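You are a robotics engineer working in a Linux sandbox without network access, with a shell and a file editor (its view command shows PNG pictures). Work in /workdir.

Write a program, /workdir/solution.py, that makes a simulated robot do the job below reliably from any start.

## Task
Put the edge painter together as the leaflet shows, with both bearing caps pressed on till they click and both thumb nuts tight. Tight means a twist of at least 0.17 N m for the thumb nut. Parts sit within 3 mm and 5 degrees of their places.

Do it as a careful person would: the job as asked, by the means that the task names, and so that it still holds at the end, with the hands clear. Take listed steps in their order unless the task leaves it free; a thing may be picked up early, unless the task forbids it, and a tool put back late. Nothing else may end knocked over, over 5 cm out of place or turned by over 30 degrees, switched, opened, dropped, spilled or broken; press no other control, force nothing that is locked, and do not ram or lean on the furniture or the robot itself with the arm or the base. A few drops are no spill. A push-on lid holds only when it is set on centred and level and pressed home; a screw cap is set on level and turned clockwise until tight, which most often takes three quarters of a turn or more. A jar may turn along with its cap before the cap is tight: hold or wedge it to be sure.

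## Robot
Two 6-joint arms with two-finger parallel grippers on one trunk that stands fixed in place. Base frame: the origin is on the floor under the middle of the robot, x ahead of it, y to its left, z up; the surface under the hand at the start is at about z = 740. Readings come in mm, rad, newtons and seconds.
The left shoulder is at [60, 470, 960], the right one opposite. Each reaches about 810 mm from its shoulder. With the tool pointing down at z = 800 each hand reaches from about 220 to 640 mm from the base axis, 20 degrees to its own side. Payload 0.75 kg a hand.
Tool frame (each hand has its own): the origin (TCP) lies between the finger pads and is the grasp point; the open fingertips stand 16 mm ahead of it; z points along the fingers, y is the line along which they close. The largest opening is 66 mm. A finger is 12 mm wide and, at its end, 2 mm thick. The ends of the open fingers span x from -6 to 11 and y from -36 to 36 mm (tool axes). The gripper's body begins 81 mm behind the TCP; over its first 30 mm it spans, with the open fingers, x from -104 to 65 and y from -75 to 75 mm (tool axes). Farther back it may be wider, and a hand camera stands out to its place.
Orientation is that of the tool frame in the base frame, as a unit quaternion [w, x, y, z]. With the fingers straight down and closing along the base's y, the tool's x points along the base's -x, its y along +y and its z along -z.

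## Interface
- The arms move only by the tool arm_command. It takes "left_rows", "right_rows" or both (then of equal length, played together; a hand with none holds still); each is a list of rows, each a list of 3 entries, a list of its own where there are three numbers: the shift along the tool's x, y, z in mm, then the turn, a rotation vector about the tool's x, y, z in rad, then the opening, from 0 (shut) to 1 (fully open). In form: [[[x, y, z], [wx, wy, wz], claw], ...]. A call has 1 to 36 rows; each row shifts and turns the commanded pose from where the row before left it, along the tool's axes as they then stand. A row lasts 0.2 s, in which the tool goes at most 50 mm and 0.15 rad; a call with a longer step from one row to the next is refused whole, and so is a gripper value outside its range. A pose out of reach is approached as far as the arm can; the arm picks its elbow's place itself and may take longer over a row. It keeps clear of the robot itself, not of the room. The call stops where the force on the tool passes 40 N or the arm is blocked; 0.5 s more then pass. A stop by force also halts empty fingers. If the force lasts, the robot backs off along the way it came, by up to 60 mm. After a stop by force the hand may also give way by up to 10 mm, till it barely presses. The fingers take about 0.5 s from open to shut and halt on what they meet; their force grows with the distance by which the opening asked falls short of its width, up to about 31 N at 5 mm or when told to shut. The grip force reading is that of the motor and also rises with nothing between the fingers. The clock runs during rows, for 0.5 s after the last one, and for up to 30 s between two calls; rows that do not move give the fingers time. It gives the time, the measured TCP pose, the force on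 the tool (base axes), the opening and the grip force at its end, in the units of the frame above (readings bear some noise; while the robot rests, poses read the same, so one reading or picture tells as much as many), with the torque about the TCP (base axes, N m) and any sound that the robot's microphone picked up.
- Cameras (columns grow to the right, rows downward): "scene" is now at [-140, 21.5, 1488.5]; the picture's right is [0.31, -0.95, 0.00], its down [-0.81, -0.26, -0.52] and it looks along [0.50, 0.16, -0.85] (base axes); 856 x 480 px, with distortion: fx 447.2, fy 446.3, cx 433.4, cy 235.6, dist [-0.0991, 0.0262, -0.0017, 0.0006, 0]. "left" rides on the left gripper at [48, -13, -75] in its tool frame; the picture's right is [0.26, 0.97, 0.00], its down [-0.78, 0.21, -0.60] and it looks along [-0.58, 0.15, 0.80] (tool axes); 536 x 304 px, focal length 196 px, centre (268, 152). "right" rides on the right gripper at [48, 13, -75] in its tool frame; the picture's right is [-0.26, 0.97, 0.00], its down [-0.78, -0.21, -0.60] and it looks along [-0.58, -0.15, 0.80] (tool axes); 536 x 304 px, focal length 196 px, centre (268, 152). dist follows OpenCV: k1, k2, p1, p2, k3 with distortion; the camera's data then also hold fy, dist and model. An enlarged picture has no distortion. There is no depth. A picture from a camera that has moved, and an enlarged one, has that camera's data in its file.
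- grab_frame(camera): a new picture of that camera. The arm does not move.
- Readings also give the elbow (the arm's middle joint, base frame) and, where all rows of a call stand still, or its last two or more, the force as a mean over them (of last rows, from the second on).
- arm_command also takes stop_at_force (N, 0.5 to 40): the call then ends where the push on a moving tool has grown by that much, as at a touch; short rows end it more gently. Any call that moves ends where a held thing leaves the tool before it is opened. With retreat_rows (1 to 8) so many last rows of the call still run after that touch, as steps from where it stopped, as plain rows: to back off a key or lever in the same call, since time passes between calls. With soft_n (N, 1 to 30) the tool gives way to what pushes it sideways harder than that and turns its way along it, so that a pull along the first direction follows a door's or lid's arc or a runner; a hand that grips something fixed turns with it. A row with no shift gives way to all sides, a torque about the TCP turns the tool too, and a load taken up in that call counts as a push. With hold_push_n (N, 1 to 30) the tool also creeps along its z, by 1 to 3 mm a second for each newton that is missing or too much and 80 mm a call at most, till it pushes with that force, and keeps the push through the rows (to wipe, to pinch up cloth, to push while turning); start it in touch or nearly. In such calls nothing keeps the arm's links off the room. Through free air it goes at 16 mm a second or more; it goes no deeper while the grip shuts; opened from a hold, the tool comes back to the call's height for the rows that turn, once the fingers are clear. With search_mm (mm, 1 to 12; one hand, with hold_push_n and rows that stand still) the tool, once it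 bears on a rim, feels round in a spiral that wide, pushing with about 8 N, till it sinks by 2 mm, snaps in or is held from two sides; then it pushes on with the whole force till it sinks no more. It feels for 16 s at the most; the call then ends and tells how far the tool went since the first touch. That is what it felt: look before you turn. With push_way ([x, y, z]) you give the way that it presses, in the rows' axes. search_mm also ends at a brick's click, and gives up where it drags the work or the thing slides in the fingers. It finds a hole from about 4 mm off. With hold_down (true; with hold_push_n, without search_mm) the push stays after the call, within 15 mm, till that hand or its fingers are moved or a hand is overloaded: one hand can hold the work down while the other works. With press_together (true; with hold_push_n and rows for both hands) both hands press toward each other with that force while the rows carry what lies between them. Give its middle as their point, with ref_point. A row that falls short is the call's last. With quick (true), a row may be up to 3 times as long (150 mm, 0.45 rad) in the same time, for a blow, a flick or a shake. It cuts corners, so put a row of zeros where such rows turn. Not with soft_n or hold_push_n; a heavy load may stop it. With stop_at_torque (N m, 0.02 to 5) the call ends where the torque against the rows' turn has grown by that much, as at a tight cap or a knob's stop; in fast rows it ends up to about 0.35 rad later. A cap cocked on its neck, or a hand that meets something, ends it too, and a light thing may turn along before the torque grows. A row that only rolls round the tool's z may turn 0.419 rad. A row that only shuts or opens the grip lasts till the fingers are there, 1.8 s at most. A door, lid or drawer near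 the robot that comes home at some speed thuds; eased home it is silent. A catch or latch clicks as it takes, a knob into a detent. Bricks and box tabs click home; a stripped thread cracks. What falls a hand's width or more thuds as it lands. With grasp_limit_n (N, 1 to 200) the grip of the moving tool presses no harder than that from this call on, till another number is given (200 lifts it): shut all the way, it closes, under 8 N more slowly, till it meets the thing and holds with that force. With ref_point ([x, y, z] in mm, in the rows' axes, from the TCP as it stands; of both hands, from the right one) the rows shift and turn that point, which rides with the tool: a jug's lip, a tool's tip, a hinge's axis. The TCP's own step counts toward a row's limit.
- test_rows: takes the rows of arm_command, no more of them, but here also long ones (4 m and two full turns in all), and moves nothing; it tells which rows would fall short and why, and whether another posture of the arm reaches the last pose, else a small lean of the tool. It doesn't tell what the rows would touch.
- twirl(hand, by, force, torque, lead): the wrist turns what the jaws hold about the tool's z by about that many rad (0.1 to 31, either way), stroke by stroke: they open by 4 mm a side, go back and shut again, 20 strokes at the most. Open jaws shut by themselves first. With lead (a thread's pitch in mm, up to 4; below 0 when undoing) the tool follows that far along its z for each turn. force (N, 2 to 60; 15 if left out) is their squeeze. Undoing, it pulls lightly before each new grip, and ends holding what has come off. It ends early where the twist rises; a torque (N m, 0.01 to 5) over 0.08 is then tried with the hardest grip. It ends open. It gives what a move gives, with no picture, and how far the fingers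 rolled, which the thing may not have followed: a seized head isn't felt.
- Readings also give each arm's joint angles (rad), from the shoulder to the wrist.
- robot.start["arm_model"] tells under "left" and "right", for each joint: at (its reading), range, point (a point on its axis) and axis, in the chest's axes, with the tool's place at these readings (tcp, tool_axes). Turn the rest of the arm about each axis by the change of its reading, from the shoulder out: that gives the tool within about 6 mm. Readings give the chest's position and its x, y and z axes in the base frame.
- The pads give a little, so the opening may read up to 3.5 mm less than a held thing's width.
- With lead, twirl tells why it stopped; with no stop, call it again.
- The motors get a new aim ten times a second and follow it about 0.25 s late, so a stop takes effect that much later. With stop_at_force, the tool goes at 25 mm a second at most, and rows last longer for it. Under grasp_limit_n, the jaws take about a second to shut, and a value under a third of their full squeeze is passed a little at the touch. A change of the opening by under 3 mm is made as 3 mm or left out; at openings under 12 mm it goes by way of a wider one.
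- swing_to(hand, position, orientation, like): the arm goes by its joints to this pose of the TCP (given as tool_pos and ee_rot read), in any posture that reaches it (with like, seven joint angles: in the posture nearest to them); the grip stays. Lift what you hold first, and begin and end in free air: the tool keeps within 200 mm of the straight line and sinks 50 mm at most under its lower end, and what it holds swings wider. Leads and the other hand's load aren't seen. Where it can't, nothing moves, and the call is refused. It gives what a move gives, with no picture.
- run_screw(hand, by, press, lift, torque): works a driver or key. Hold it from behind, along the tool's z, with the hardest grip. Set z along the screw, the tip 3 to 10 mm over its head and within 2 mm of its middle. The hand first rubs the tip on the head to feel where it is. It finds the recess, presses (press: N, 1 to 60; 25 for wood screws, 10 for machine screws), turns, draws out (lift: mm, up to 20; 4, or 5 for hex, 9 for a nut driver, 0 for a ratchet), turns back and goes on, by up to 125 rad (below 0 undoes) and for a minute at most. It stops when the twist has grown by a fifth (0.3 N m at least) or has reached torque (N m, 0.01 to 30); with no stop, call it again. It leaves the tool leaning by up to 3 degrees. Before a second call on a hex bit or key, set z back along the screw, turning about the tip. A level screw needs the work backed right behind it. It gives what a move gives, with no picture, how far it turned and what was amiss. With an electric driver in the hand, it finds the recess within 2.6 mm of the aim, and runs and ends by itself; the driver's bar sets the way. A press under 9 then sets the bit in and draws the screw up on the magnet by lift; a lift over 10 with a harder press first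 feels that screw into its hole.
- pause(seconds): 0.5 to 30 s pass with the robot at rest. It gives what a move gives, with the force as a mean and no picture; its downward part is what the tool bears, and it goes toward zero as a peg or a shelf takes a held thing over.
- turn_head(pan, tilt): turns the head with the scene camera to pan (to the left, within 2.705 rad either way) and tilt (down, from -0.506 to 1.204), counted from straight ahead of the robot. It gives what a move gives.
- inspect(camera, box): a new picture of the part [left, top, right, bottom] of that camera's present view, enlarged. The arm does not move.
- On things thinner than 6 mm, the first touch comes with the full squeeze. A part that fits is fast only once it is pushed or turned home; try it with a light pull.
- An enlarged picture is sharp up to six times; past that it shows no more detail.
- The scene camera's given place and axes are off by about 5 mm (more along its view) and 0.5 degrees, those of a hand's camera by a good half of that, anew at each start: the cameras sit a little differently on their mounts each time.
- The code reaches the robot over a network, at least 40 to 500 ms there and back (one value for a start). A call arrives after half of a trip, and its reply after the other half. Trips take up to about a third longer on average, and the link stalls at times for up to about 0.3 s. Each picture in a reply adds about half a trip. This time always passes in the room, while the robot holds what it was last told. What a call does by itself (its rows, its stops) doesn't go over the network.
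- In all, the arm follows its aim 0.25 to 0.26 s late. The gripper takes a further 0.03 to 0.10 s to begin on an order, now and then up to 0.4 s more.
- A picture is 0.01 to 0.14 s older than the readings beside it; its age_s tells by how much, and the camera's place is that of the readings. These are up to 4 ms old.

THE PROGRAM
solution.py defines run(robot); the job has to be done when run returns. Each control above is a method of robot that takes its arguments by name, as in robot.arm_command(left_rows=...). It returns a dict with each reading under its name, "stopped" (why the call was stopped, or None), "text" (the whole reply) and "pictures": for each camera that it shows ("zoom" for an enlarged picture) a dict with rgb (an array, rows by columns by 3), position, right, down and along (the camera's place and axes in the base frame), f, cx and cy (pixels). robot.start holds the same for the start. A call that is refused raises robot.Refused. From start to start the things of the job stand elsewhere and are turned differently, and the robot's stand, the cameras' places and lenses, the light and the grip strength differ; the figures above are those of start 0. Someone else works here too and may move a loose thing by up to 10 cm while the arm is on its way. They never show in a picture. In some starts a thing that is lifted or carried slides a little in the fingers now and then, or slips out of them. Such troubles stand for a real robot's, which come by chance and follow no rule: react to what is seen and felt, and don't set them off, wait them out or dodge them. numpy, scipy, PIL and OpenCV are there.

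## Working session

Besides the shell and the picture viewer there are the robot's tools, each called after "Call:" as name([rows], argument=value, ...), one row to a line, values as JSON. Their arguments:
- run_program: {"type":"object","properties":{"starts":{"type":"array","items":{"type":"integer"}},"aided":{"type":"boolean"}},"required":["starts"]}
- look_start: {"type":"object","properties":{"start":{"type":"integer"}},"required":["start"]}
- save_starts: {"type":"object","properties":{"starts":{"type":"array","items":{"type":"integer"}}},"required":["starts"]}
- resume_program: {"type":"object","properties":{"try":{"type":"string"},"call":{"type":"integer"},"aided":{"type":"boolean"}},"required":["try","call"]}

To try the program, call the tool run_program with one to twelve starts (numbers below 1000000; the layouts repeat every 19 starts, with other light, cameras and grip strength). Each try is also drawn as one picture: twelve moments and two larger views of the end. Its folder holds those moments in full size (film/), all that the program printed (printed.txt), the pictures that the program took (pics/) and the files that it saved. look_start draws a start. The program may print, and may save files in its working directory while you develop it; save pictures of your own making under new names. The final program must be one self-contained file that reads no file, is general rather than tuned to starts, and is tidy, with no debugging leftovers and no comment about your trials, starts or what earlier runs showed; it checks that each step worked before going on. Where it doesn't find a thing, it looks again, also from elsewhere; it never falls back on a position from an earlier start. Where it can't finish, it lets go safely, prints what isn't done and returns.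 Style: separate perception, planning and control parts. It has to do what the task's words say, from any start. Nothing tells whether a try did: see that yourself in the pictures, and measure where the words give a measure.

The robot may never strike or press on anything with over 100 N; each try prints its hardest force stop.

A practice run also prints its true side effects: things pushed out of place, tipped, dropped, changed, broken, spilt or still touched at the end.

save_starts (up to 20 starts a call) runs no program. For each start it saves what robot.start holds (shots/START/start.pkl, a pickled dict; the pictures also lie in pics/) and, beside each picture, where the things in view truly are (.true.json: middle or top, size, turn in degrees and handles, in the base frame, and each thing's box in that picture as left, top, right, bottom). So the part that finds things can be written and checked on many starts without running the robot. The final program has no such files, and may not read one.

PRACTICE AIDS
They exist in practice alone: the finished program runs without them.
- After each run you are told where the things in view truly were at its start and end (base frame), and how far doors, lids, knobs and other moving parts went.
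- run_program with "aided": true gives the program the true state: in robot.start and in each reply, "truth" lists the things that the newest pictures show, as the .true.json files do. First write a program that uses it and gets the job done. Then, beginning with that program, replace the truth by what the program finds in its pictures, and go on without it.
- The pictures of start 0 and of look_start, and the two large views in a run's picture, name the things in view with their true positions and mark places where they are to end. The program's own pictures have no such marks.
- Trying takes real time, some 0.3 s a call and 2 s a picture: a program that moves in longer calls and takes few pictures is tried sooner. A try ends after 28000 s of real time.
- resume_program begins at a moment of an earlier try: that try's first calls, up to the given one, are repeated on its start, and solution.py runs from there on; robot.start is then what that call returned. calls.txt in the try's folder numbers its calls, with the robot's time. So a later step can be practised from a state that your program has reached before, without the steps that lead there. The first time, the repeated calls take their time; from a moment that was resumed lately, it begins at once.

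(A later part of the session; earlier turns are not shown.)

```bash
cd /workdir && cat src/l_skills.py src/m_job.py
```

```text
# ======================================================================== control: skills

class Skills:
    """What the hands can do. One arm works at a time, while the other is parked."""
    SEATED = 2.6  # the height over its seat above which a part has not gone in
    HOLE_SHADE, PRESS_GAP = 0.85, 14.0
    STROKE, NUT_GAP, NUT_DEPTH, NUT_PUSH = 5.3, 31.0, 4.5, 9.0
    NUT_CAUGHT, NUT_DOWN = 4.6, 2.4  # heights over its seat below which a nut has caught the thread, and is on the deck
    TIGHT, FIRM = 0.18, 0.24  # N m

    def __init__(self, robot, world):
        self.world = world
        self.arms = [Arm(robot, world, hand) for hand in ("left", "right")]
        self.sight, self.planner = Sight(robot, world), Planner(world, self.arms)

    def park(self, but=None):
        for arm in self.arms:
            if arm is not but:
                arm.park()

    def _go(self, arm, tool, gap=None):
        self.park(but=arm)
        if arm.load is None:
            arm.claw = (gap or Gripper.WIDEST) / Gripper.WIDEST
        arm.travel(tool)

    def withdraw(self):
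        """Backs the arms out of whatever they were doing. What they carry stays in the fingers."""
        for arm in self.arms:
            if arm.aim is not None and not arm.parked:
                with contextlib.suppress(Trouble):
                    arm.relax()
                with contextlib.suppress(Trouble):
                    if arm.load is None:
                        arm.open_to(arm.gap + 6)
                    arm.slide(arm.tool() @ shift(z=-30) if arm.load is None else shift(z=30) @ arm.tool(), free=False)

    def calibrate(self, arm):
        """Finds the camera's place on the hand, and from a few views of the mat how the arm truly stands."""
        for count in range(4):
            self._go(arm, self.planner.calibration_view(arm, count == 0))
            for gap in (30, Gripper.WIDEST) * (count < 2):
                arm.open_to(gap)
                self.sight.find_mount(arm)
            self.sight.look(arm, apply(arm.tool() @ arm.mount, corners((-60, -40, 200), (60, 40, 200))))
        arm.calibrated = True

    def _view(self, thing, point, distance, facing=EZ):
        """Brings a free hand's camera to look at a point; gives its arm, or None if no hand gets there."""
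        arm, tool, _ = self.planner.view(thing, point, distance, facing)
        if arm:
            self._go(arm, tool)
        return arm

    def sweep(self):
        """Searches the workplace with the hands' cameras till no thing is lost."""
        for y, x in itertools.product((0, -140, 140, -280, 260), (-160, -20, 120)):
            point = apply(self.world.mat, (x, y, 0))
            arm = self.world.lost() and self._view(None, point, 260)
            if arm:
                with contextlib.suppress(Trouble):
                    self.sight.look(arm, point + corners((-70, -70, 0), (70, 70, 0)))
                    self.sight.seek_nearby()

    def examine(self, thing):
        """Makes sure on which side a thing lies, and which way a cap's holes face."""
        point, sides = thing.pose[:3, 3], [unit(side * thing.pose[:3, 2] + 0.3 * EZ) for side in (1, -1)]
        facing = min(sides, key=lambda side: self.planner.view(thing, point, 200, side)[2]) if thing.kind is CAP else EZ
        arm = self._view(thing, point, 200, facing)
        if arm is None:
            raise Trouble("no camera gets a view of the " + thing.kind.name)
        self.sight.rest_of(arm, thing)
        if thing.kind is CAP:
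            flips = [UPRIGHT, turn(EY, np.pi)]
            shades = [self.sight.hole_shade(thing.pose @ flip) for flip in flips]
            for k, flip in enumerate(flips):
                face = -(thing.pose @ flip)[:3, 2]
                if shades[k] is None and (shades[1 - k] or 1) > self.HOLE_SHADE and face[2] > -0.5:
                    self.sight.look_at(self._view(thing, point, 200, unit(face + 0.3 * EZ)) or arm, thing)
                    shades[k] = self.sight.hole_shade(thing.pose @ flip)
            thing.pose = thing.pose @ flips[np.argmin([shade or self.HOLE_SHADE for shade in shades])]
        thing.examined = True

    def _take_hold(self, move):
        arm, thing = move.arm, move.thing
        self._go(arm, move.taking(thing.pose) @ shift(z=-50), move.wide)
        self.sight.look_at(arm, thing)
        arm.poise(move.taking(thing.pose), 6.0)
        self.sight.look_at(arm, thing)
        target, planned = move.taking(thing.pose), inv(move.grip)
        arm.settle(target, 1.0)
        if not arm.shut_on(move.width):
            raise Trouble("the fingers missed the " + thing.kind.name)
        miss = offset(inv(arm.tool()) @ target @ planned, planned)
        arm.take(thing, move.width, nudged(planned, miss * (1, 0, 1, 0, 1, 0)))

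    def _let_go(self, move):
        move.arm.release(move.parting)
        move.arm.slide(move.arm.tool() @ shift(z=-35))

    def transfer(self, move):
        """Takes a thing, unless it is in the hand already, and brings it to the move's goal."""
        arm = move.arm
        if arm.load is None:
            self._take_hold(move)
            self.sight.watch_load(arm, lifted=False)
            arm.slide(shift(z=35) @ arm.tool(), free=False)
        if move.seat is None:
            self._set_down(move)
        else:
            self._insert(move)

    def _set_down(self, move):
        arm, thing = move.arm, move.thing

        def tool(height):
            axes = (move.goal @ move.grip)[:3, :3]
            return pose(move.goal[:3, 3] + height * EZ - axes @ arm.hold[:3, 3], axes)

        self._go(arm, tool(22))
        with contextlib.suppress(Trouble):
            self.sight.watch_load(arm)
        arm.poise(tool(0), 6.0)
        arm.line_up(tool(0), 6.0, 10, 1.5)
        if arm.lower(tool(0)[2, 3], 0.7 * arm.LIGHT_PUSH) > 7:
            raise Trouble("something is in the way of the " + thing.kind.name)
        note("release", offset(arm.tool(), tool(0)))
        thing.put(move.goal, 2, 2)
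        self._let_go(move)
        self.sight.look_at(arm, thing)
        note("put down", offset(thing.pose, move.goal))

    def drag(self, move):
        """Slides the frame over the table, since it is too heavy to lift."""
        arm, frame = move.arm, move.thing
        self._take_hold(move)
        try:
            arm.drag(move.goal @ inv(frame.pose) @ arm.tool())
            arm.relax()
        finally:
            step = offset(arm.tool() @ arm.hold, frame.pose)
            frame.put(nudged(frame.pose, step * (1, 1, 0, 0, 0, 1)), 2, 2)
            self._let_go(move)
        self.sight.look_at(arm, frame)
        note("dragged", offset(frame.pose, move.goal))

    def _insert(self, move):
        """Lines the thing in hand up with its seat and lowers it home; tries again from wherever it catches."""
        arm, thing, frame = move.arm, move.thing, self.world.frame
        level, end = ENTRY[thing.kind], REST_HEIGHT.get(thing.kind, 0.0)

        def tool(height):
            return shift(z=height) @ frame.pose @ move.seat @ inv(arm.hold)

        def height():
            return arm.tool()[2, 3] - tool(0)[2, 3]

        def watch():
            self.sight.watch_load(arm)
            self.sight.confirm(frame)
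            if thing.kind is not ROLLER and norm(rotvec(arm.hold @ move.grip)) > 9 * DEG:
                raise Trouble("the %s has turned in the fingers" % thing.kind.name)

        def sinks(touch, depth):
            """Bears lightly on the thing at the height touch, and feels round till it has sunk below depth."""
            arm.lower(tool(touch)[2, 3], arm.LIGHT_PUSH)
            note("lowered", thing.kind.name, offset(arm.tool(), tool(touch)))
            for radius in (2.0, 3.3, 4.6):
                if height() > depth:
                    arm.rub(tool(touch), radius)
                    note("rubbed", offset(arm.tool(), tool(touch)))
            return height() <= depth

        self._go(arm, tool(level + 24))
        watch()
        for attempt in range(4):
            arm.poise(tool(level), 7.0)
            watch()
            arm.line_up(pose(0.7 * (attempt > 1) * rot(EZ * 2.1 * attempt)[0]) @ tool(level), 7.0, thing.kind.radius, 0.55)
            if sinks(level, level - 2.2):
                if height() > end + 5:
                    arm.slide(tool(end + 2), 5.0, False)
                if sinks(end, end + self.SEATED):
                    break
        else:
            raise Trouble("the %s does not go into its place" % thing.kind.name)
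        arm.relax()
        thing.seat = shift(z=end) @ move.seat
        self._let_go(move)

    def check_seat(self, thing):
        """Looks whether a thing sits on its seat, also from elsewhere. If it does not, it counts as loose or lost."""
        frame, arm = self.world.frame, next((arm for arm in self.arms if not arm.parked), None)
        for side in range(3):
            if side or arm is None:
                arm = self._view(frame, (frame.pose @ thing.seat)[:3, 3], 160, unit(EZ + rot(EZ * 2.1 * side)[0] * 0.6))
            place = arm and self.sight.seat_error(arm, thing)
            if place is not None and thing.kind.sits(place, thing.seat):
                if thing.kind is TROUGH:
                    thing.seat = shift(np.clip(place[0, 3], -1, 1) - thing.seat[0, 3]) @ thing.seat
                return
        thing.seat, thing.done = None, False
        thing.pose, thing.covariance = None if place is None else frame.pose @ place, spread(1.5, 2.5)
        raise Trouble("the %s does not sit in its place" % thing.kind.name)

    def clip(self, cap):
        """Presses on a cap with the fingertips, harder and harder, till it clicks or has borne the whole force."""
        frame, home = self.world.frame, shift(z=SEATS[CAP][0][2, 3] - cap.seat[2, 3]) @ cap.seat
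        arm, grip = self.planner.presser(home)

        def tool(height):
            return shift(z=height) @ frame.pose @ grip

        self._go(arm, tool(24), self.PRESS_GAP)
        self.sight.look_at(arm, frame)
        arm.poise(tool(REST_HEIGHT[CAP]), 6.0)
        self.sight.look_at(arm, frame)
        arm.line_up(tool(REST_HEIGHT[CAP]), 6.0, 10, 0.9)
        arm.lower(tool(REST_HEIGHT[CAP])[2, 3], arm.LIGHT_PUSH)
        self.world.heard("snap")
        for force in (14, 22, 30):
            miss = offset(arm.tool(), tool(0))
            note("pressing", force, miss)
            if miss[2] < -3 or norm(miss[:2]) > 5:
                raise Trouble("the fingers have slid off the bearing cap")
            arm.press(force)
            clicked = self.world.heard("snap")
            if clicked:
                break
        miss = offset(arm.tool(), tool(0))
        note("pressed", clicked, miss)
        arm.relax()
        arm.slide(arm.tool() @ shift(z=-35))
        if not clicked and abs(miss[2]) > 2:
            raise Trouble("the bearing cap does not click")
        cap.seat = home

    def _over_nut(self, arm, nut, aside, roll):
        """The pose in which the upright hand holds a nut, aside of its TCP, with its last joint at the reading roll."""
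        centre = (self.world.frame.pose @ nut.seat)[:3, 3]
        return upright(arm, centre + (Gripper.TIP[2] - self.NUT_DEPTH) * EZ, roll) @ shift(-aside)

    def _grip_nut(self, arm, nut, aside, roll):
        """Turns the open hand back, measures the nut's height and takes hold of it anew. Gives that height over its seat."""
        side, home = arm.linkage.side, SEATS[NUT][0][2, 3]
        arm.relax()
        arm.open_to(self.NUT_GAP)
        arm.roll(side * (arm.q[5] - roll), pace=0.4, rest=1)
        place = self.sight.seat_error(arm, nut)
        if place is None or norm(place[:2, 3] - nut.seat[:2, 3]) > 3:
            raise Trouble("the thumb nut is not on its stud")
        nut.seat = shift(z=np.clip(place[2, 3], home, home + THREAD_LENGTH + 1) - nut.seat[2, 3]) @ nut.seat
        target = self._over_nut(arm, nut, aside, roll)
        arm.line_up(target, 0.0, 12, 0.9)
        if abs(arm.tool()[2, 3] - target[2, 3]) > 2.2:
            arm.poise(target, 5.0)
            arm.settle(target, 0.9)
        arm.relax()
        note("at nut", offset(arm.tool(), target), nut.seat[2, 3] - home)
        if not arm.shut_on(NUT.widths[0]):
            raise Trouble("the fingers missed the thumb nut on its stud")
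        return nut.seat[2, 3] - home

    def screw(self, nut):
        """Runs a nut down its stud stroke by stroke, till it is on the deck and resists with the twist asked for."""
        arm = self.planner.turner((self.world.frame.pose @ nut.seat)[:3, 3])
        start, stopped, stops = arm.linkage.side * self.STROKE / 2, False, 0
        self._go(arm, shift(z=25) @ self._over_nut(arm, nut, 2.0, start), self.NUT_GAP)
        self.sight.look_at(arm, self.world.frame)
        arm.poise(self._over_nut(arm, nut, 2.0, start), 1.5)
        for _ in range(13):
            aside, angle = (3.5, 1.5) if stopped else (2.0, self.STROKE)
            height = self._grip_nut(arm, nut, aside, start)
            if height > self.NUT_CAUGHT:
                arm.press(self.NUT_PUSH)
            stopped = arm.roll(angle, aside, stop_at_torque=self.TIGHT)
            note("stroke", stopped, arm.q[5], arm.twist, arm.gap)
            stops += stopped and height < self.NUT_DOWN
            if stops == 2:
                break
            nut.seat = shift(z=-min(height, THREAD_PITCH * angle / (2 * np.pi)) * (not stopped)) @ nut.seat
        if not stops:
            raise Trouble("the thumb nut does not get tight")
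        for _ in range(2):
            self._grip_nut(arm, nut, 3.5, start)
            stopped = arm.roll(1.0, 3.5, stop_at_torque=self.FIRM)
            note("firmed", stopped, arm.q[5], arm.twist, arm.gap)
            if stopped:
                break
        arm.open_to(self.NUT_GAP)
        arm.slide(arm.tool() @ shift(z=-30))


# ======================================================================== the job

class Job:
    """The leaflet's steps in their order. After any trouble the arms back out, and the step begins anew with a look round."""
    HEAD_POSES = ((0.0, 0.85), (0.15, 0.95), (-0.15, 0.75))
    PATIENCE = 8

    def __init__(self, robot):
        self.robot, self.world = robot, World()
        self.skills = Skills(robot, self.world)
        self.sight, self.planner = self.skills.sight, self.skills.planner
        world = self.world
        self.parts = [world.trough, world.wiper, world.roller, *world.caps, world.deck, *world.nuts]
        self.head_poses = itertools.cycle(self.HEAD_POSES)

    def _persist(self, step, thing):
        """Repeats a step till it has worked."""
        while thing.failures < self.PATIENCE:
            try:
                return step(thing)
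            except Trouble as trouble:
                thing.failures += 1
                print("Trouble:", trouble)
                note("TROUBLE", trouble)
                self.skills.withdraw()
        raise Trouble("too much went wrong with the " + thing.kind.name)

    def _look_round(self, needed):
        """Brings the world up to date, and makes sure that the needed things are found."""
        self.skills.park()
        if self.world.mat is None:
            pan, tilt = next(self.head_poses)
            self.robot.turn_head(pan=pan, tilt=tilt)
        self.sight.survey()
        for arm in self.skills.arms:
            if not arm.calibrated:
                self.skills.calibrate(arm)
        if any(thing in needed for thing in self.world.lost()):
            self.skills.sweep()
        for thing in self.world.lost():
            if thing in needed:
                raise Trouble("the %s is nowhere to be seen" % thing.kind.name)

    def _bring_frame(self):
        """Clears the frame's way and drags it to where the arms can build on it."""
        for _ in range(8):
            move, path, in_way = self.planner.drag()
            if move is None:
                return
            if not in_way:
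                self.skills.drag(move)
            elif in_way[0].examined:
                self.skills.transfer(self.planner.next_move(in_way[0], False, path))
            else:
                self.skills.examine(in_way[0])

    def _free_hands(self, direct=False):
        """Puts down what a hand still holds; if direct, on its seat."""
        for arm in self.skills.arms:
            if arm.load is not None:
                if self.world.frame.pose is None:
                    self._look_round([self.world.frame])
                self.skills.transfer(self.planner.next_move(arm.load, direct))

    def _prepare(self, frame):
        self._free_hands()
        self._look_round(self.world.things if frame.failures < 2 else [frame])
        self._bring_frame()

    def _install(self, thing):
        if thing.held:
            self._free_hands(direct=thing.failures % 2 == 1)
        else:
            self._look_round([self.world.frame, thing])
        for _ in range(6):
            if thing.seat is None:
                if not thing.examined:
                    self.skills.examine(thing)
                self.skills.transfer(self.planner.next_move(thing))
        if thing.seat is None:
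            raise Trouble("the %s does not get to its place" % thing.kind.name)
        self.skills.check_seat(thing)
        if thing.kind is CAP:
            self.skills.clip(thing)
            self.skills.check_seat(thing)
        if thing.kind is NUT:
            self.skills.screw(thing)
        thing.done = True

    def unfinished(self):
        """The parts that are not done, in the leaflet's order. After a pop the caps have to be pressed again."""
        if self.world.heard("pop"):
            for cap in self.world.caps:
                cap.done, cap.failures = False, cap.failures + 1
        return [thing for thing in self.parts if not thing.done]

    def assemble(self):
        self._persist(self._prepare, self.world.frame)
        while self.unfinished():
            self._persist(self._install, self.unfinished()[0])

    def leave(self):
        """Puts down what a hand still holds, and takes the hands clear."""
        with contextlib.suppress(Trouble):
            self._free_hands()
        for arm in self.skills.arms:
            with contextlib.suppress(Trouble):
                arm.park()


def run(robot):
    job = Job(robot)
    try:
        job.assemble()
    except Trouble as trouble:
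        print("Giving up:", trouble)
    job.leave()
    missing = [thing.kind.name for thing in job.unfinished()]
    print("Not done: " + ", ".join(missing) if missing else "The edge painter is put together.")
```

```bash
cd /workdir && cat src/k_arm.py src/f_world.py
```

```text
# ======================================================================== control: one arm

class Arm:
    """One arm. Poses that it is given or tells are true ones, as far as its calibration knows.

    Each joint trails its command by a play that depends on the way it last moved. The arm learns these lags, and
    commands a joint that is to stay put to the middle of its play.
    """
    STIFFNESS = np.array([250.0, 165.0, 320.0, 150.0, 150.0, 50.0])
    SCATTER = np.array([0.8, 0.0, 3.0, 2.5, 2.8, 3.0]) * 1e-3
    SHOULDER, LIGHT_PUSH = np.eye(6)[1], 0.012

    def __init__(self, robot, world, hand):
        self.robot, self.world, self.hand = robot, world, hand
        self.linkage = Linkage(hand)
        self.calibration = Calibration(self.linkage)
        self.q, self.aim, self.claw, self.gap, self.twist = None, None, 1.0, Gripper.WIDEST, 0.0
        self.load, self.hold, self.load_width = None, None, 0.0
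        self.calibrated = False
        self.lags, self.home = np.zeros((2, 6)), pose(self.linkage.shoulder + (270, 0, 90), rot(EY * np.pi))
        self._note(robot.start)
        self.given_mount = inv(self.linkage.tool(self.q)) @ Picture(robot.start["pictures"][hand]).camera
        self.mount, self.mount_covariance = self.given_mount, spread(3.5, 0.3)

    def _note(self, reply):
        w, *xyz = reply[self.hand + "_ee_rot"]
        tool = pose(reply[self.hand + "_tool_pos"], Rotation.from_quat([*xyz, w]).as_matrix())
        self._note_joints(self.linkage.fused(np.delete(reply[self.hand + "_joint angles"], 2), tool))
        self.gap = float(reply[self.hand + "_finger_gap"])
        self.twist = -float(self.linkage.tool(self.q)[:3, 2] @ reply[self.hand + "_wrist_torque"])
        self.world.sounds += str(reply.get("heard") or "")

    def _note_joints(self, q):
        self.calibration.fade(0.0 if self.q is None else norm(q - self.q))
        self.q = q

    def note_camera(self, camera):
        self._note_joints(self.linkage.fused(self.q, camera @ inv(self.given_mount)))

    def tool(self):
        return self.calibration.tool(self.q)

    def joints(self, tool):
        q = self.calibration.joints(tool)
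        if not self.linkage.allows(q, -0.04):
            raise Trouble("the arm can't reach a pose")
        return q

    def _command(self, q, way):
        """The command that brings each joint to q if it moves forward (way 1), backward (-1) or not at all (0)."""
        load = self.linkage.loads(q)[1]
        lags = self.lags + 1e-3 * np.array([[-3.3, 1.3 * load - 4, -3.3, -2.8, -6, -5], [2.9, 4 * load + 13, 15, 4, 4, 3]])
        return q - (lags[0] * (1 + way) + lags[1] * (1 - way)) / 2

    def _learn(self, wanted, way):
        miss = (self.q - wanted).clip(-0.008, 0.008) * (0.3, 0.3, 0.3, 0.2, 0.2, 0.2)
        self.lags = (self.lags + miss * np.array([way > 0.9, way < -0.9])).clip(-0.015, 0.015)

    def jump(self, q):
        """Goes by the joints. This also makes the command known again after the robot has changed it."""
        command = self._command(q, np.zeros(6))
        aim = self.linkage.tool(command)
        x, y, z, w = Rotation.from_matrix(aim[:3, :3]).as_quat().tolist()
        try:
            reply = self.robot.swing_to(hand=self.hand, position=aim[:3, 3].tolist(), orientation=[w, x, y, z],
                                        like=np.insert(command, 2, 0).tolist())
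        except self.robot.Refused:
            self.aim = self.linkage.tool(self.q) if self.aim is None else self.aim
            return
        self._note(reply)
        self.aim = self.linkage.tool(self.q) if reply["stopped"] else aim

    def _play(self, aims, rest, **options):
        """Commands the poses in turn, a row each, and some rows that stand still. Tells why the robot stopped, if it did."""
        steps = [inv(before) @ after for before, after in zip([self.aim] + aims, aims)]
        rows = [[step[:3, 3].tolist(), rotvec(step).tolist(), self.claw] for step in steps + [np.eye(4)] * rest]
        for first in range(0, len(rows), 36):
            try:
                reply = self.robot.arm_command(**{self.hand + "_rows": rows[first:first + 36]}, **options)
                self._note(reply)
            except self.robot.Refused as refusal:
                reply = {"stopped": str(refusal)}
            if reply["stopped"]:
                self.aim = self.linkage.tool(self.q)
                self.jump(self.q)
                return reply["stopped"]
        self.aim = aims[-1] if aims else self.aim

    def _send(self, commands, pace, rest=1):
        """Leads the command through joint angles, by at most pace mm a row."""
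        aims = [self.aim]
        for command in commands:
            start, step = aims[-1], offset(self.linkage.tool(command), aims[-1])
            count = int(max(norm(step[:3]) / pace, norm(step[3:]) / 0.14)) + 1
            aims += [nudged(start, step * (k + 1) / count) for k in range(count)]
        reason = self._play(aims[1:], rest)
        if self.load is not None and self.gap < self.load_width - 5:
            name, self.load.held, self.load = self.load.kind.name, False, None
            raise Trouble("the %s slipped out of the fingers" % name)
        if reason:
            raise Trouble(reason)

    def _follow(self, path, pace, free=True):
        """Goes through joint readings."""
        steps = np.diff([self.q, *path], axis=0)
        ways = np.tanh(steps * len(path) / 0.003)
        commands = [self._command(q, way) for q, way in zip(path, ways)]
        if norm(offset(self.linkage.tool(self._command(self.q, ways[0])), self.aim)[:3]) > pace:
            self._send([self._command(self.q, 0.8 * ways[0])], 40, 0)
        self._send(commands, pace)
        if free:
            self._learn(path[-1], ways[-1])

    def _line(self, tool):
        start = self.tool()
        step = offset(tool, start)
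        count = int(max(norm(step[:3]) / 15, norm(step[3:]) / 0.1)) + 1
        return [self.joints(nudged(start, step * (k + 1) / count)) for k in range(count)]

    def slide(self, tool, pace=18.0, free=True):
        """Goes straight to a pose."""
        self._follow(self._line(tool), pace, free)

    def drag(self, tool):
        """Goes straight to a pose with a thing that rubs on the table."""
        self._send([self._command(q, np.zeros(6)) for q in self._line(tool)], 5.0, 2)

    def _skin(self):
        points = Gripper.shape(Gripper.WIDEST).skin
        return points if self.load is None else np.vstack([points, apply(self.hold, self.load.kind.shape.skin)])

    def _raised(self, q):
        """The posture lifted till hand and load are above all things, and drawn in as far as that needs."""
        tool, skin = self.calibration.tool(q), self._skin()
        lift = max(World.ABOVE_ALL - apply(tool, skin)[:, 2].min(), 0)
        inward = unit((self.linkage.shoulder - tool[:3, 3]) * (1, 1, 0))
        for pull in range(0, 120, 5):
            place = pose(lift * EZ + pull * inward) @ tool
            raised = self.calibration.joints(place)
            if self.linkage.allows(raised, -0.04) and (self.world.mat is None or self.world.room(apply(place, skin)).min() > 8):
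                return raised
        return q

    def travel(self, tool):
        """Goes over all things to a pose."""
        goal = self.joints(tool)
        first, last = self._raised(self.q), self._raised(goal)
        count = int(np.abs(last - first).max() / 0.12) + 1
        path = [self._raised(first + (last - first) * k / count) for k in range(count + 1)]
        path = [q for q in path if min(norm(q - self.q), norm(q - goal)) > 0.01]
        self._follow(path + [goal], 48.0 if self.load is None else 35.0)

    @property
    def parked(self):
        return self.aim is not None and norm(self.tool()[:3, 3] - self.home[:3, 3]) < 40

    def park(self):
        """Goes to rest at its own side, out of the scene camera's view."""
        if not self.parked:
            if self.aim is not None:
                self.travel(self.home)
            self.jump(self.joints(self.home))

    def _lowered(self, q, height):
        """The posture in which the shoulder alone has brought the tool to a height."""
        q = q.copy()
        for _ in range(2):
            q[1] += (height - self.calibration.tool(q)[2, 3]) / self.linkage.jacobian(q)[2, 1]
        return q

    def poise(self, tool, above, pace=12.0):
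        """Goes to where the shoulder alone still has to lower the tool by some mm to reach the pose."""
        self.slide(self.calibration.tool(self._lowered(self.joints(tool), tool[2, 3] + above)), pace)

    def line_up(self, tool, above, size, tolerance):
        """Hovers some mm above a pose, and trims the other joints till lowering the shoulder alone would meet it.

        size is that of the thing in hand.
        """
        weights, level = np.diag([1, 1, 1, 15 + 0.3 * size, 15 + 0.3 * size, size]), tool[2, 3]
        for attempt in range(12):
            landing = self._lowered(self.q, level)
            error = weights @ offset(tool @ shift(z=12), self.calibration.tool(landing) @ shift(z=12))
            if norm(error) < tolerance * (1 + 0.1 * attempt) and self.tool()[2, 3] < level + above + 6:
                break
            jacobian = weights @ self.linkage.jacobian(landing)
            reach = np.linalg.norm(jacobian - np.outer(jacobian[:, 1], jacobian[2] / jacobian[2, 1]), axis=0)
            options = []
            for used in list(itertools.product((0, 1), (1,), (0, 1), (0, 1), (0, 1), (0, 1)))[1:]:
                step = np.linalg.lstsq(jacobian * used, error, rcond=None)[0]
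                options.append((norm(jacobian @ step - error) ** 2 + 0.4 * norm(self.SCATTER * reach * used) ** 2, step * used))
            wanted = self.q + 0.85 * min(options, key=lambda option: option[0])[1] * (1 - self.SHOULDER)
            if not -3 < self.calibration.tool(wanted)[2, 3] - level - above < 5:
                wanted = self._lowered(wanted, level + above)
            way = np.sign(wanted - self.q)
            self._send([self._command(wanted, way + 0.25 * (-1) ** attempt * self.SHOULDER * (way == 0))], 40, int(way[1] != 0))
            self._learn(wanted, way)
        note("lined up", attempt, norm(error), self.tool()[2, 3] - level)

    def lower(self, height, push=0.0):
        """Lowers the tool with the shoulder alone, and commands that joint farther by the angle push.

        Tells how far above the height the tool has come to rest.
        """
        start = self.q
        self._send([self._command(start, 0.8 * self.SHOULDER)], 40, 0)
        self._send([self._command(self._lowered(start, height) + push * self.SHOULDER, self.SHOULDER)], 5.0)
        return self.tool()[2, 3] - height

    def settle(self, tool, tolerance):
        """Comes down to a pose from just above it, and again if that ends too far off."""
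        for attempt in range(3):
            if attempt:
                self.poise(tool, 5.0)
            self.line_up(tool, 5.0, 10, tolerance)
            self.lower(tool[2, 3])
            note("settled", offset(self.tool(), tool))
            if np.abs(offset(self.tool(), tool)[:3]).max() < 1.3 + tolerance:
                break

    def rub(self, tool, radius):
        """Leads the tool round a small level circle about a pose with the wrist alone; the other joints keep up their push."""
        angles = np.linspace(0, 2 * np.pi, 9) + radius
        circle = radius * np.column_stack([np.cos(angles), np.sin(angles), 0 * angles])
        by_wrist = np.vstack([np.zeros((3, 3)), np.linalg.inv(self.linkage.jacobian(self.q)[[0, 1, 5], 3:])])
        centre = self.linkage.joints(self.aim) + by_wrist @ (0.8 * offset(tool, self.tool())[[0, 1, 5]].clip(-3, 3))
        self._send([*(centre + circle @ by_wrist.T), centre], 40)

    def press(self, force, pace=5.0):
        """Bears down from a touch with about this force."""
        torques = self.linkage.jacobian(self.q)[2] * -1e-3 * force
        self._send([self._command(self.q, np.zeros(6)) + torques / self.STIFFNESS], pace, 3)

    def relax(self):
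        self._send([self._command(self.q, np.zeros(6))], 20, 0)

    def roll(self, angle, aside=0.0, pace=0.148, rest=0, **options):
        """Turns the hand about a line along the fingers, aside of the TCP toward its x. Tells whether it was stopped."""
        count = int(abs(angle) / pace) + 1
        aims = [self.aim @ shift(aside) @ turn(EZ, angle * (k + 1) / count) @ shift(-aside) for k in range(count)]
        return self._play(aims, rest, **options) is not None

    def open_to(self, gap):
        self.claw = float(np.clip(gap / Gripper.WIDEST, 0, 1))
        self._send([], 1, 2)

    def shut_on(self, width):
        """Shuts the fingers, and tells whether they hold something of that width."""
        self.open_to(0)
        return -4.5 < self.gap - width < 2

    def take(self, thing, width, hold):
        self.load, self.load_width, self.hold, thing.held = thing, width, hold, True

    def release(self, gap):
        if self.load is not None:
            self.load.held, self.load = False, None
        self.open_to(gap)


# ======================================================================== perception: what is where

class Trouble(Exception):
    """A step did not work."""


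class Thing:
    """One part. It is loose on the table, in a hand, seated on the frame at the pose seat, or lost and without a pose."""

    def __init__(self, kind):
        self.kind, self.pose, self.covariance, self.former = kind, None, None, None
        self.seat, self.held, self.done = None, False, False
        self.seen, self.examined = False, False
        self.empty_places, self.failures = [], 0

    def put(self, place, millimetres, degrees):
        """Notes that it stands at a pose, as surely as the figures say."""
        self.pose, self.covariance = place, spread((millimetres, millimetres, 0.1), (0.1, 0.1, degrees))

    def lose(self):
        self.former, self.pose = self.pose, None

    @property
    def loose(self):
        return self.pose is not None and self.seat is None and not self.held


class World:
    """The workplace: the mat, the parts, and the room that they leave."""
    TABLE = 740.0
    ABOVE_ALL = TABLE + 92

    def __init__(self):
        self.mat, self.sounds = None, ""
        self.frame, self.cradle, self.roller, self.deck, self.trough, self.wiper = map(Thing, (FRAME, CRADLE, ROLLER, DECK, TROUGH, WIPER))
        self.caps, self.nuts = [Thing(CAP), Thing(CAP)], [Thing(NUT), Thing(NUT)]
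        self.things = [self.frame, self.cradle, self.roller, self.deck, self.trough, self.wiper, *self.nuts, *self.caps]

    def assembly(self, without=None):
        """The frame with what is seated on it, as one shape."""
        shape = Shape(FRAME.shape.spacing).join(FRAME.shape, np.eye(4))
        for thing in self.things:
            if thing.seat is not None and thing is not without:
                shape.join(thing.kind.shape, thing.seat)
        return shape

    def open_seats(self, kind):
        """The poses on the frame that a thing of this kind may still take."""
        taken = [thing.seat[:3, 3] for thing in self.things if thing.kind is kind and thing.seat is not None]
        spins = [np.eye(4)] if kind.axle is None else [turn(kind.axle, k * np.pi / 24) for k in range(-6, 7)]
        carrier = shift(self.trough.seat[0, 3] if kind is WIPER and self.trough.seat is not None else 0)
        return np.array([carrier @ seat @ twin @ spin for seat in SEATS[kind] if all(norm(seat[:2, 3] - other[:2]) > 5 for other in taken)
                         for twin in kind.twins for spin in spins])

    def heard(self, sound):
        """Whether the microphone has picked up a sound since this was last asked."""
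        there, self.sounds = sound in self.sounds, self.sounds.replace(sound, "")
        return there

    def lost(self):
        return [thing for thing in self.things if thing.pose is None and thing.seat is None]

    def standing(self, without=None):
        """The things that stand on the table, each with its shape."""
        return [(thing, self.assembly(without) if thing is self.frame else thing.kind.shape)
                for thing in self.things if thing.loose and thing is not without]

    def room(self, points):
        """How far each point keeps from the table, the robot's base plate, the leaflets and the neighbours' work."""
        x, y, z = np.moveaxis(apply(inv(self.mat), points), -1, 0)
        plate = np.maximum(points[..., 0] - 195, points[..., 2] - 850)
        return np.minimum.reduce([z, plate, 0.8 * (170 + 0.72 * z - x), np.maximum(302 - y, z - 32),
                                  np.maximum(y + 351, z - 35), np.maximum(y + 395, z - 62)])

    def clearance(self, shape, place, standing):
        """The room that a shape at a pose has among the standing things."""
        return min([shape.clearance(other, inv(place) @ thing.pose) for thing, other in standing], default=np.inf)
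```

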